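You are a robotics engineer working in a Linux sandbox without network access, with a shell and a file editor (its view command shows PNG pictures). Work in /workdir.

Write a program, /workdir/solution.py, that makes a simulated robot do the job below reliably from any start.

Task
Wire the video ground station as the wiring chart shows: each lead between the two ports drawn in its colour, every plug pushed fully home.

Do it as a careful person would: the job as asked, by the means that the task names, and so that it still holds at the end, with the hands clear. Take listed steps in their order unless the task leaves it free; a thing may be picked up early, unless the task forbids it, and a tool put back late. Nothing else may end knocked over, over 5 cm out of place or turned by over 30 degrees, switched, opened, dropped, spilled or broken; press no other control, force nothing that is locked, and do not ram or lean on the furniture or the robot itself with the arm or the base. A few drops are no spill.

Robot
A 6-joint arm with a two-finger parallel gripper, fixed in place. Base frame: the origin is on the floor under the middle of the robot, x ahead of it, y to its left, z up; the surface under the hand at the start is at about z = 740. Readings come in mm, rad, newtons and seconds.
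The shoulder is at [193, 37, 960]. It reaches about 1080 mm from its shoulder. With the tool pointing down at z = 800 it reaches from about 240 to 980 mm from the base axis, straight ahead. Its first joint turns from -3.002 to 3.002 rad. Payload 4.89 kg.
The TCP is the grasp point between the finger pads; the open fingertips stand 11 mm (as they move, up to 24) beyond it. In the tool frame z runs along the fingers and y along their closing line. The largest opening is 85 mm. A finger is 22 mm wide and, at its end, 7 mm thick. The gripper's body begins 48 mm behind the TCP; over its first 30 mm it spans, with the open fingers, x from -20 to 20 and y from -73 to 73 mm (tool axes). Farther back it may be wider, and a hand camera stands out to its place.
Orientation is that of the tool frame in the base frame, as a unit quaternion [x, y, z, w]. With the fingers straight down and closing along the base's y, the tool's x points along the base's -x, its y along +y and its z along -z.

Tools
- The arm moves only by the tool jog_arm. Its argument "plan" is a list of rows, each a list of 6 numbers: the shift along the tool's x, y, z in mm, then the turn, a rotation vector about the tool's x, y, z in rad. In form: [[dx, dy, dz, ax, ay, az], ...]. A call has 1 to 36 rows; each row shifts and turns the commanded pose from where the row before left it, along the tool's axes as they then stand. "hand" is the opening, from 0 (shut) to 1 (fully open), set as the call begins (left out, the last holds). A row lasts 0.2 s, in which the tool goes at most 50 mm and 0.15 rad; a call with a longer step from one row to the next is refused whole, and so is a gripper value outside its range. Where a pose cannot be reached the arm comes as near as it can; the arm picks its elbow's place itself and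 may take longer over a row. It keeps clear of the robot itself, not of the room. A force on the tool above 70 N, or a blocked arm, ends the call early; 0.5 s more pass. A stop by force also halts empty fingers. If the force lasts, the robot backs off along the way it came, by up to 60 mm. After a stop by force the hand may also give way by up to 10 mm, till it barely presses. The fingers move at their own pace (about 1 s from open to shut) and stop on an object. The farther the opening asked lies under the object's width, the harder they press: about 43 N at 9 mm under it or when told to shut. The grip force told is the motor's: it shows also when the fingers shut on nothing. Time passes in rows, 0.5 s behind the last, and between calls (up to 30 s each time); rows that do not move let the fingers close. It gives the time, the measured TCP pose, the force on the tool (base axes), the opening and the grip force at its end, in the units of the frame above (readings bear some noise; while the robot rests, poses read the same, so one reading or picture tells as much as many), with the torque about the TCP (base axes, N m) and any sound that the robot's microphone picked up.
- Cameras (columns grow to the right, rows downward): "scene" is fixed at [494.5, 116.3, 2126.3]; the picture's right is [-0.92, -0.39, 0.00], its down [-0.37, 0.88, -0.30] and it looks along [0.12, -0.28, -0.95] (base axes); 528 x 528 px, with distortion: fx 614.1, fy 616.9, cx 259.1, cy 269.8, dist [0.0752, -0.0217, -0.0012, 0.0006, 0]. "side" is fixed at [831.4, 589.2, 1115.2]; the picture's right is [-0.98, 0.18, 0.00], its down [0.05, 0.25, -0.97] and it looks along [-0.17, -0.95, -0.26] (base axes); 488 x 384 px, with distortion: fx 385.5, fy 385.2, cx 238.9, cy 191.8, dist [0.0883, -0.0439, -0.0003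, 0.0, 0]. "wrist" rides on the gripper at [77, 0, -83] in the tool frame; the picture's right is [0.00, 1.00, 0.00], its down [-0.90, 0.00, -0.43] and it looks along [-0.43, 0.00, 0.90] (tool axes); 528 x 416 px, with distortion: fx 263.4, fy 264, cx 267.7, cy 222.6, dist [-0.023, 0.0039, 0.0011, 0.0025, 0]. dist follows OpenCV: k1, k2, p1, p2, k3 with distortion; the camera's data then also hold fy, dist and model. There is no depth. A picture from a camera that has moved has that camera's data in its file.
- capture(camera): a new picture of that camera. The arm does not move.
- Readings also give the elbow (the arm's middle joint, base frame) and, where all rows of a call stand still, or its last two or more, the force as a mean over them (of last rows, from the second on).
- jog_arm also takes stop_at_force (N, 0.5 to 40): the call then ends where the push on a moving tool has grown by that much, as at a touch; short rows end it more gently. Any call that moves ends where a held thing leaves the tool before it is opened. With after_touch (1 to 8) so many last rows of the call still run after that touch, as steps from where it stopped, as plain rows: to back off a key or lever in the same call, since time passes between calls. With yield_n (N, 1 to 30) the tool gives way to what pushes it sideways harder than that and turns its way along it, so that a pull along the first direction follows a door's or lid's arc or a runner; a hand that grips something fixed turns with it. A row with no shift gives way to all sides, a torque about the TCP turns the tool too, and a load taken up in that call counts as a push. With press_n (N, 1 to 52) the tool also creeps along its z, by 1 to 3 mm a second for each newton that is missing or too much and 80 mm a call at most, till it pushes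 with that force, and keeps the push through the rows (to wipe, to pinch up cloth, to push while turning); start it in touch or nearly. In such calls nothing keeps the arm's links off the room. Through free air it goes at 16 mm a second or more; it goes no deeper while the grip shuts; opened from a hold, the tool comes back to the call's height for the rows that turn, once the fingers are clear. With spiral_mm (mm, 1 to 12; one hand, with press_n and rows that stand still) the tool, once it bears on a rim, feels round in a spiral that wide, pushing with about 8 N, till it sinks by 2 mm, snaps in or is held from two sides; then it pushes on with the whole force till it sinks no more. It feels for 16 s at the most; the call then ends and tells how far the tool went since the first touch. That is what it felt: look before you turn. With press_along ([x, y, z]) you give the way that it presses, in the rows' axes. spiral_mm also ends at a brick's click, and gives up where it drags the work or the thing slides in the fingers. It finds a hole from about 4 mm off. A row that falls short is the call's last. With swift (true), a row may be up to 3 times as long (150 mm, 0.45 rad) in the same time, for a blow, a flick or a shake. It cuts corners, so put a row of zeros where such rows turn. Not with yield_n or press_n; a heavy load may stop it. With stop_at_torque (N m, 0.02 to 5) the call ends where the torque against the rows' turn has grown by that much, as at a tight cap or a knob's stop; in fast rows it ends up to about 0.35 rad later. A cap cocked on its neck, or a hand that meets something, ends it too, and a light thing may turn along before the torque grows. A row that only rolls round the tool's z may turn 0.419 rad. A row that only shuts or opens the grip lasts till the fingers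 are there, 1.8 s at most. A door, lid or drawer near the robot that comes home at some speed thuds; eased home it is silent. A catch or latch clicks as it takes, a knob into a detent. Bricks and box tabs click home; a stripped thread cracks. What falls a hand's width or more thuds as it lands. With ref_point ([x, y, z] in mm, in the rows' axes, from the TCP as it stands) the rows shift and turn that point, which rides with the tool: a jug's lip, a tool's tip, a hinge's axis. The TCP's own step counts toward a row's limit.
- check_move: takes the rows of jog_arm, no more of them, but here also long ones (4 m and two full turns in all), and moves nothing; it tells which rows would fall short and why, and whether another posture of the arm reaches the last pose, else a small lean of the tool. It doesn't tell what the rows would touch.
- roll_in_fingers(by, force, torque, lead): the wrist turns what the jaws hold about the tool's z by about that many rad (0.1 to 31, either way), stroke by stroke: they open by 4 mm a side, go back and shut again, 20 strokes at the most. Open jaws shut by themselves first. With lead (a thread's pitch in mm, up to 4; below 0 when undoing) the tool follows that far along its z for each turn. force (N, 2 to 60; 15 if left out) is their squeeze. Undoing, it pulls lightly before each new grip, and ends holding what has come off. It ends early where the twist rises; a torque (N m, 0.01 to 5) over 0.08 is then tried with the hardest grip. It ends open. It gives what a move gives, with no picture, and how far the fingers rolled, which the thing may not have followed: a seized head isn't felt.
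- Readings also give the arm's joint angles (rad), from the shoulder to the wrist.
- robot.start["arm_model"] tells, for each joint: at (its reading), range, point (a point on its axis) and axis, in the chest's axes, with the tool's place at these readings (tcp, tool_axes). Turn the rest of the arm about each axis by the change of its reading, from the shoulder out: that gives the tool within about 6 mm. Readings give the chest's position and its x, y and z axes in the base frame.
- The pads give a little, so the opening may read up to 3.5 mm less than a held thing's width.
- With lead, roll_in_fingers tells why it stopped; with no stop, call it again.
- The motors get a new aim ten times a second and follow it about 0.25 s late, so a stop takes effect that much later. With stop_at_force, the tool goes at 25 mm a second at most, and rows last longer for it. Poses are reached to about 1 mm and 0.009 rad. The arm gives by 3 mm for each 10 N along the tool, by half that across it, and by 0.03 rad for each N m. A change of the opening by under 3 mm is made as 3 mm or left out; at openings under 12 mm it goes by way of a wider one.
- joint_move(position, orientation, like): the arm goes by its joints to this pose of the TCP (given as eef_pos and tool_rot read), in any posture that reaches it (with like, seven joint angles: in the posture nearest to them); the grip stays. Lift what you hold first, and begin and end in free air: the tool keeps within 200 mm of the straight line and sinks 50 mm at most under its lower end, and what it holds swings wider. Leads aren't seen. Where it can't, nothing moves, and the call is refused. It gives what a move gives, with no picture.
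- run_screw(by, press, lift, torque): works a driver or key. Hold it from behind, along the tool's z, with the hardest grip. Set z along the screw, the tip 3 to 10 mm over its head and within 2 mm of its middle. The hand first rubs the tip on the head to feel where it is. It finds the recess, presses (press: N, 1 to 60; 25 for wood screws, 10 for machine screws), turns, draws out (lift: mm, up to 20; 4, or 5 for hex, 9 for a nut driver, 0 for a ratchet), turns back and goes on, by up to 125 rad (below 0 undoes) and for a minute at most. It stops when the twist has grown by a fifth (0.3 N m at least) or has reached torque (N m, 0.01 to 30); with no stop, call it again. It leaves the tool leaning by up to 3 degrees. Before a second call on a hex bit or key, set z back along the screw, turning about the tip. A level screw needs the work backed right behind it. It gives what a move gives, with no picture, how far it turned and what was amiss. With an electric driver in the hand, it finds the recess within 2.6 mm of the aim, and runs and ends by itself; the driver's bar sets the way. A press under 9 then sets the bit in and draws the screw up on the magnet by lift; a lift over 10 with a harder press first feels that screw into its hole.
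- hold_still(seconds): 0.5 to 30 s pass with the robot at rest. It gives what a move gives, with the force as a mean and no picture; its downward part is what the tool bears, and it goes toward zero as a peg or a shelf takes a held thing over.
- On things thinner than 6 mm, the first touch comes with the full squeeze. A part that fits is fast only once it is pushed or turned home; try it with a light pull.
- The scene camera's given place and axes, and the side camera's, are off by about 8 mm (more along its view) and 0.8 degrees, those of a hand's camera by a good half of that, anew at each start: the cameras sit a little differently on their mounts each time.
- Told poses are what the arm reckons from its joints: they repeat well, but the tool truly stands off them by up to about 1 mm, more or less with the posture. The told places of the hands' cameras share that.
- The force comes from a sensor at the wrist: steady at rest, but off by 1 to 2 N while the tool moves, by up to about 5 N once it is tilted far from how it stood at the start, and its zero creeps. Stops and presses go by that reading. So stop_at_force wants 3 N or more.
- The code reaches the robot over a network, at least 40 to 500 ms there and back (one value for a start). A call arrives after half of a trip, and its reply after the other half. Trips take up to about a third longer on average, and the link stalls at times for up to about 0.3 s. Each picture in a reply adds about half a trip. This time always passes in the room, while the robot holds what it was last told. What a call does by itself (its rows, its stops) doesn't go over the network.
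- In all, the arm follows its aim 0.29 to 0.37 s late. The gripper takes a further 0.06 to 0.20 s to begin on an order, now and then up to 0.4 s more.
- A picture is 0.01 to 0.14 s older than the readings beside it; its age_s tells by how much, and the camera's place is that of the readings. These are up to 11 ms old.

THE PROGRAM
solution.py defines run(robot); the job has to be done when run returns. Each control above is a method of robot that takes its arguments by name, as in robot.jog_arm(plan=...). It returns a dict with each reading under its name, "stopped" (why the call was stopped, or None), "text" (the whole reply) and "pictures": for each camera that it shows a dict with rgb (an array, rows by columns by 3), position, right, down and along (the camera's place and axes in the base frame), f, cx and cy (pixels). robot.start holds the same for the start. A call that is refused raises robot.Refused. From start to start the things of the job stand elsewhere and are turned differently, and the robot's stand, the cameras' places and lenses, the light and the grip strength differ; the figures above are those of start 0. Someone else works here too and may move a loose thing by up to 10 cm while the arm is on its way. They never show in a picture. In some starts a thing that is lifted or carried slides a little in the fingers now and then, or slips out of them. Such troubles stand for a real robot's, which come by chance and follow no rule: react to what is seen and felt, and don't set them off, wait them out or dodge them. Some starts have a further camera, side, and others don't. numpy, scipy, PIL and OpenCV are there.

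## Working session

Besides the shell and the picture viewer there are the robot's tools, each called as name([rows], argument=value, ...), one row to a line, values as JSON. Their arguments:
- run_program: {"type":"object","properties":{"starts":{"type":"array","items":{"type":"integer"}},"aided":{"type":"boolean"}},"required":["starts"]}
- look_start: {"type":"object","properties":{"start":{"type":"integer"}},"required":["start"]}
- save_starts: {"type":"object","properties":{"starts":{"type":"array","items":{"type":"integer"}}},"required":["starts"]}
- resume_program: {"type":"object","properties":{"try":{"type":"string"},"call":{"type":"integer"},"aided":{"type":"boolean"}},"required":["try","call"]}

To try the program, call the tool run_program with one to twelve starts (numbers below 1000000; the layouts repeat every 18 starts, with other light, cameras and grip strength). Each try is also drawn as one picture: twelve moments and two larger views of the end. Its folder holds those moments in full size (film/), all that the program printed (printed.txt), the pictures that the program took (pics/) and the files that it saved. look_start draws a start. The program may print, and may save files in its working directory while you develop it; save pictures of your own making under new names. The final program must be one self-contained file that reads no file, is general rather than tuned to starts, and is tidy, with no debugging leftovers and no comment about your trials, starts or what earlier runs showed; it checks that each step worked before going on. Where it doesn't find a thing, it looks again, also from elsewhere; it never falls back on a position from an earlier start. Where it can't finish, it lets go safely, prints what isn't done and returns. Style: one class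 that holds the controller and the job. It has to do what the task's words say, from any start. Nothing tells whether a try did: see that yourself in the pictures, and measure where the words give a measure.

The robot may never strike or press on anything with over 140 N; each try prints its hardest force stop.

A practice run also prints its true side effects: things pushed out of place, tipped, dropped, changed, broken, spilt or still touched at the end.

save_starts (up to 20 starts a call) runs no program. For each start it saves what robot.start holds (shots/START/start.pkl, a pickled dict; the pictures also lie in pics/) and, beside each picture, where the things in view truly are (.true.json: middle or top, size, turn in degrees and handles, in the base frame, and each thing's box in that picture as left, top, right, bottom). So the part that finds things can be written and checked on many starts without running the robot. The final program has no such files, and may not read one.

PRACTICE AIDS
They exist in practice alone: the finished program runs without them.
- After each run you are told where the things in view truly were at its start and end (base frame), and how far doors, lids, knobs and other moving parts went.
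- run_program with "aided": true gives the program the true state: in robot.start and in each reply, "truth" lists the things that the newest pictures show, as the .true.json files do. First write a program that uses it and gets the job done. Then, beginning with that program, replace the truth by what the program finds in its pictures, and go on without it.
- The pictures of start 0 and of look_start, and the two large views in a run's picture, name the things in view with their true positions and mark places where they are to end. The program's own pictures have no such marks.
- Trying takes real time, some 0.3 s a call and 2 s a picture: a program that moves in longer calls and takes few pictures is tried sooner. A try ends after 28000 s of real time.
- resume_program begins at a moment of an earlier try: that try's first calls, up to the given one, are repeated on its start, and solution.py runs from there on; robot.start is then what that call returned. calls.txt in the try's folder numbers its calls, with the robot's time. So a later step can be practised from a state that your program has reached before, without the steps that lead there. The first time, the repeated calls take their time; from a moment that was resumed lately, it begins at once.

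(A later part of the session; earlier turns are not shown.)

View /workdir/v/a.png

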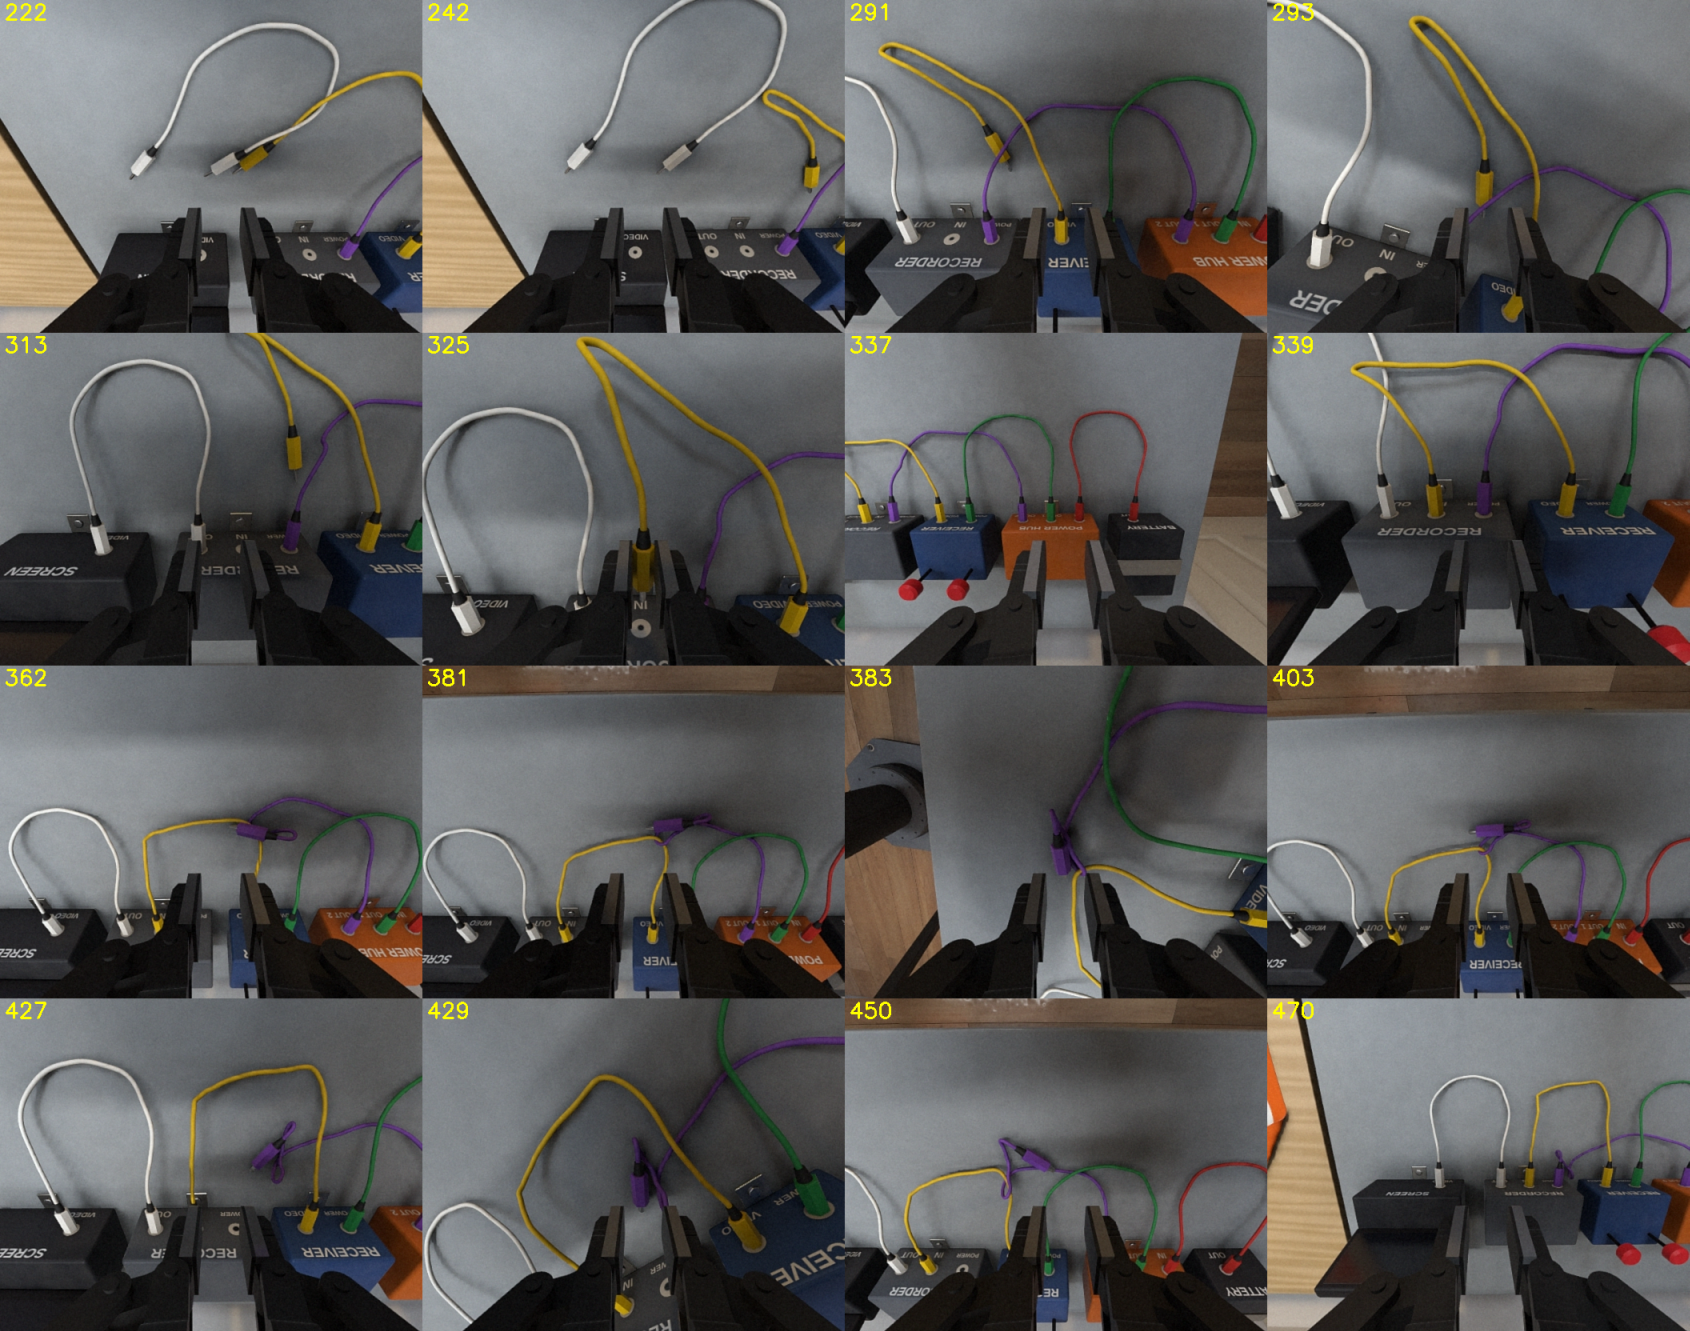

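View /workdir/v/b.png

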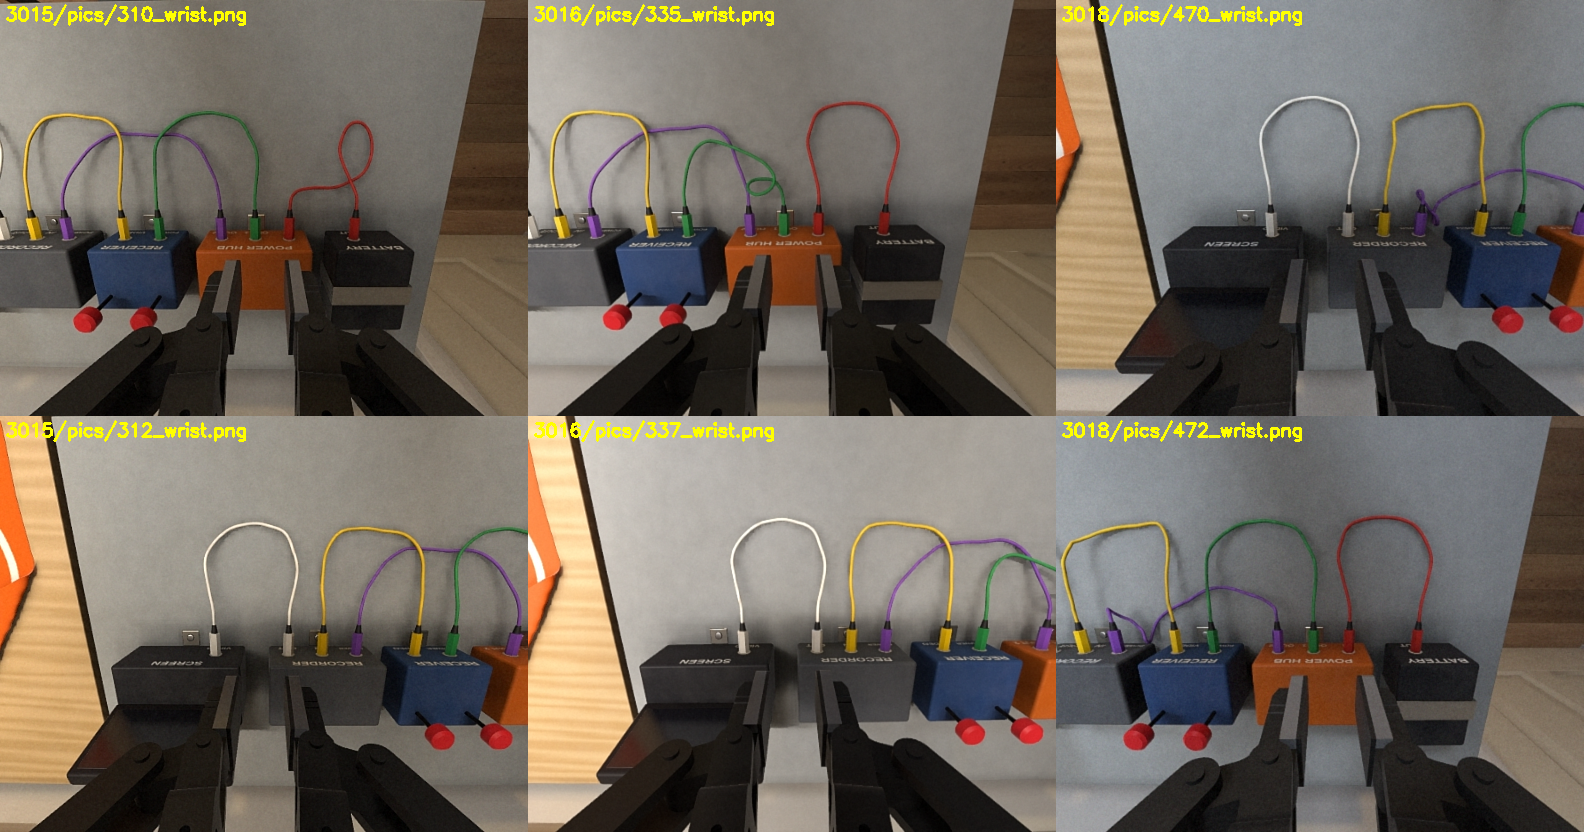

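```bash
cd /workdir && cmp solution.py runs/026_start3023/solution.py && echo "same as last run" && grep -c '^class ' solution.py && grep -niE '#.*(trial|run |start [0-9]|test|debug)|open\(|pickle|truth' solution.py
```

```text
same as last run
1
```

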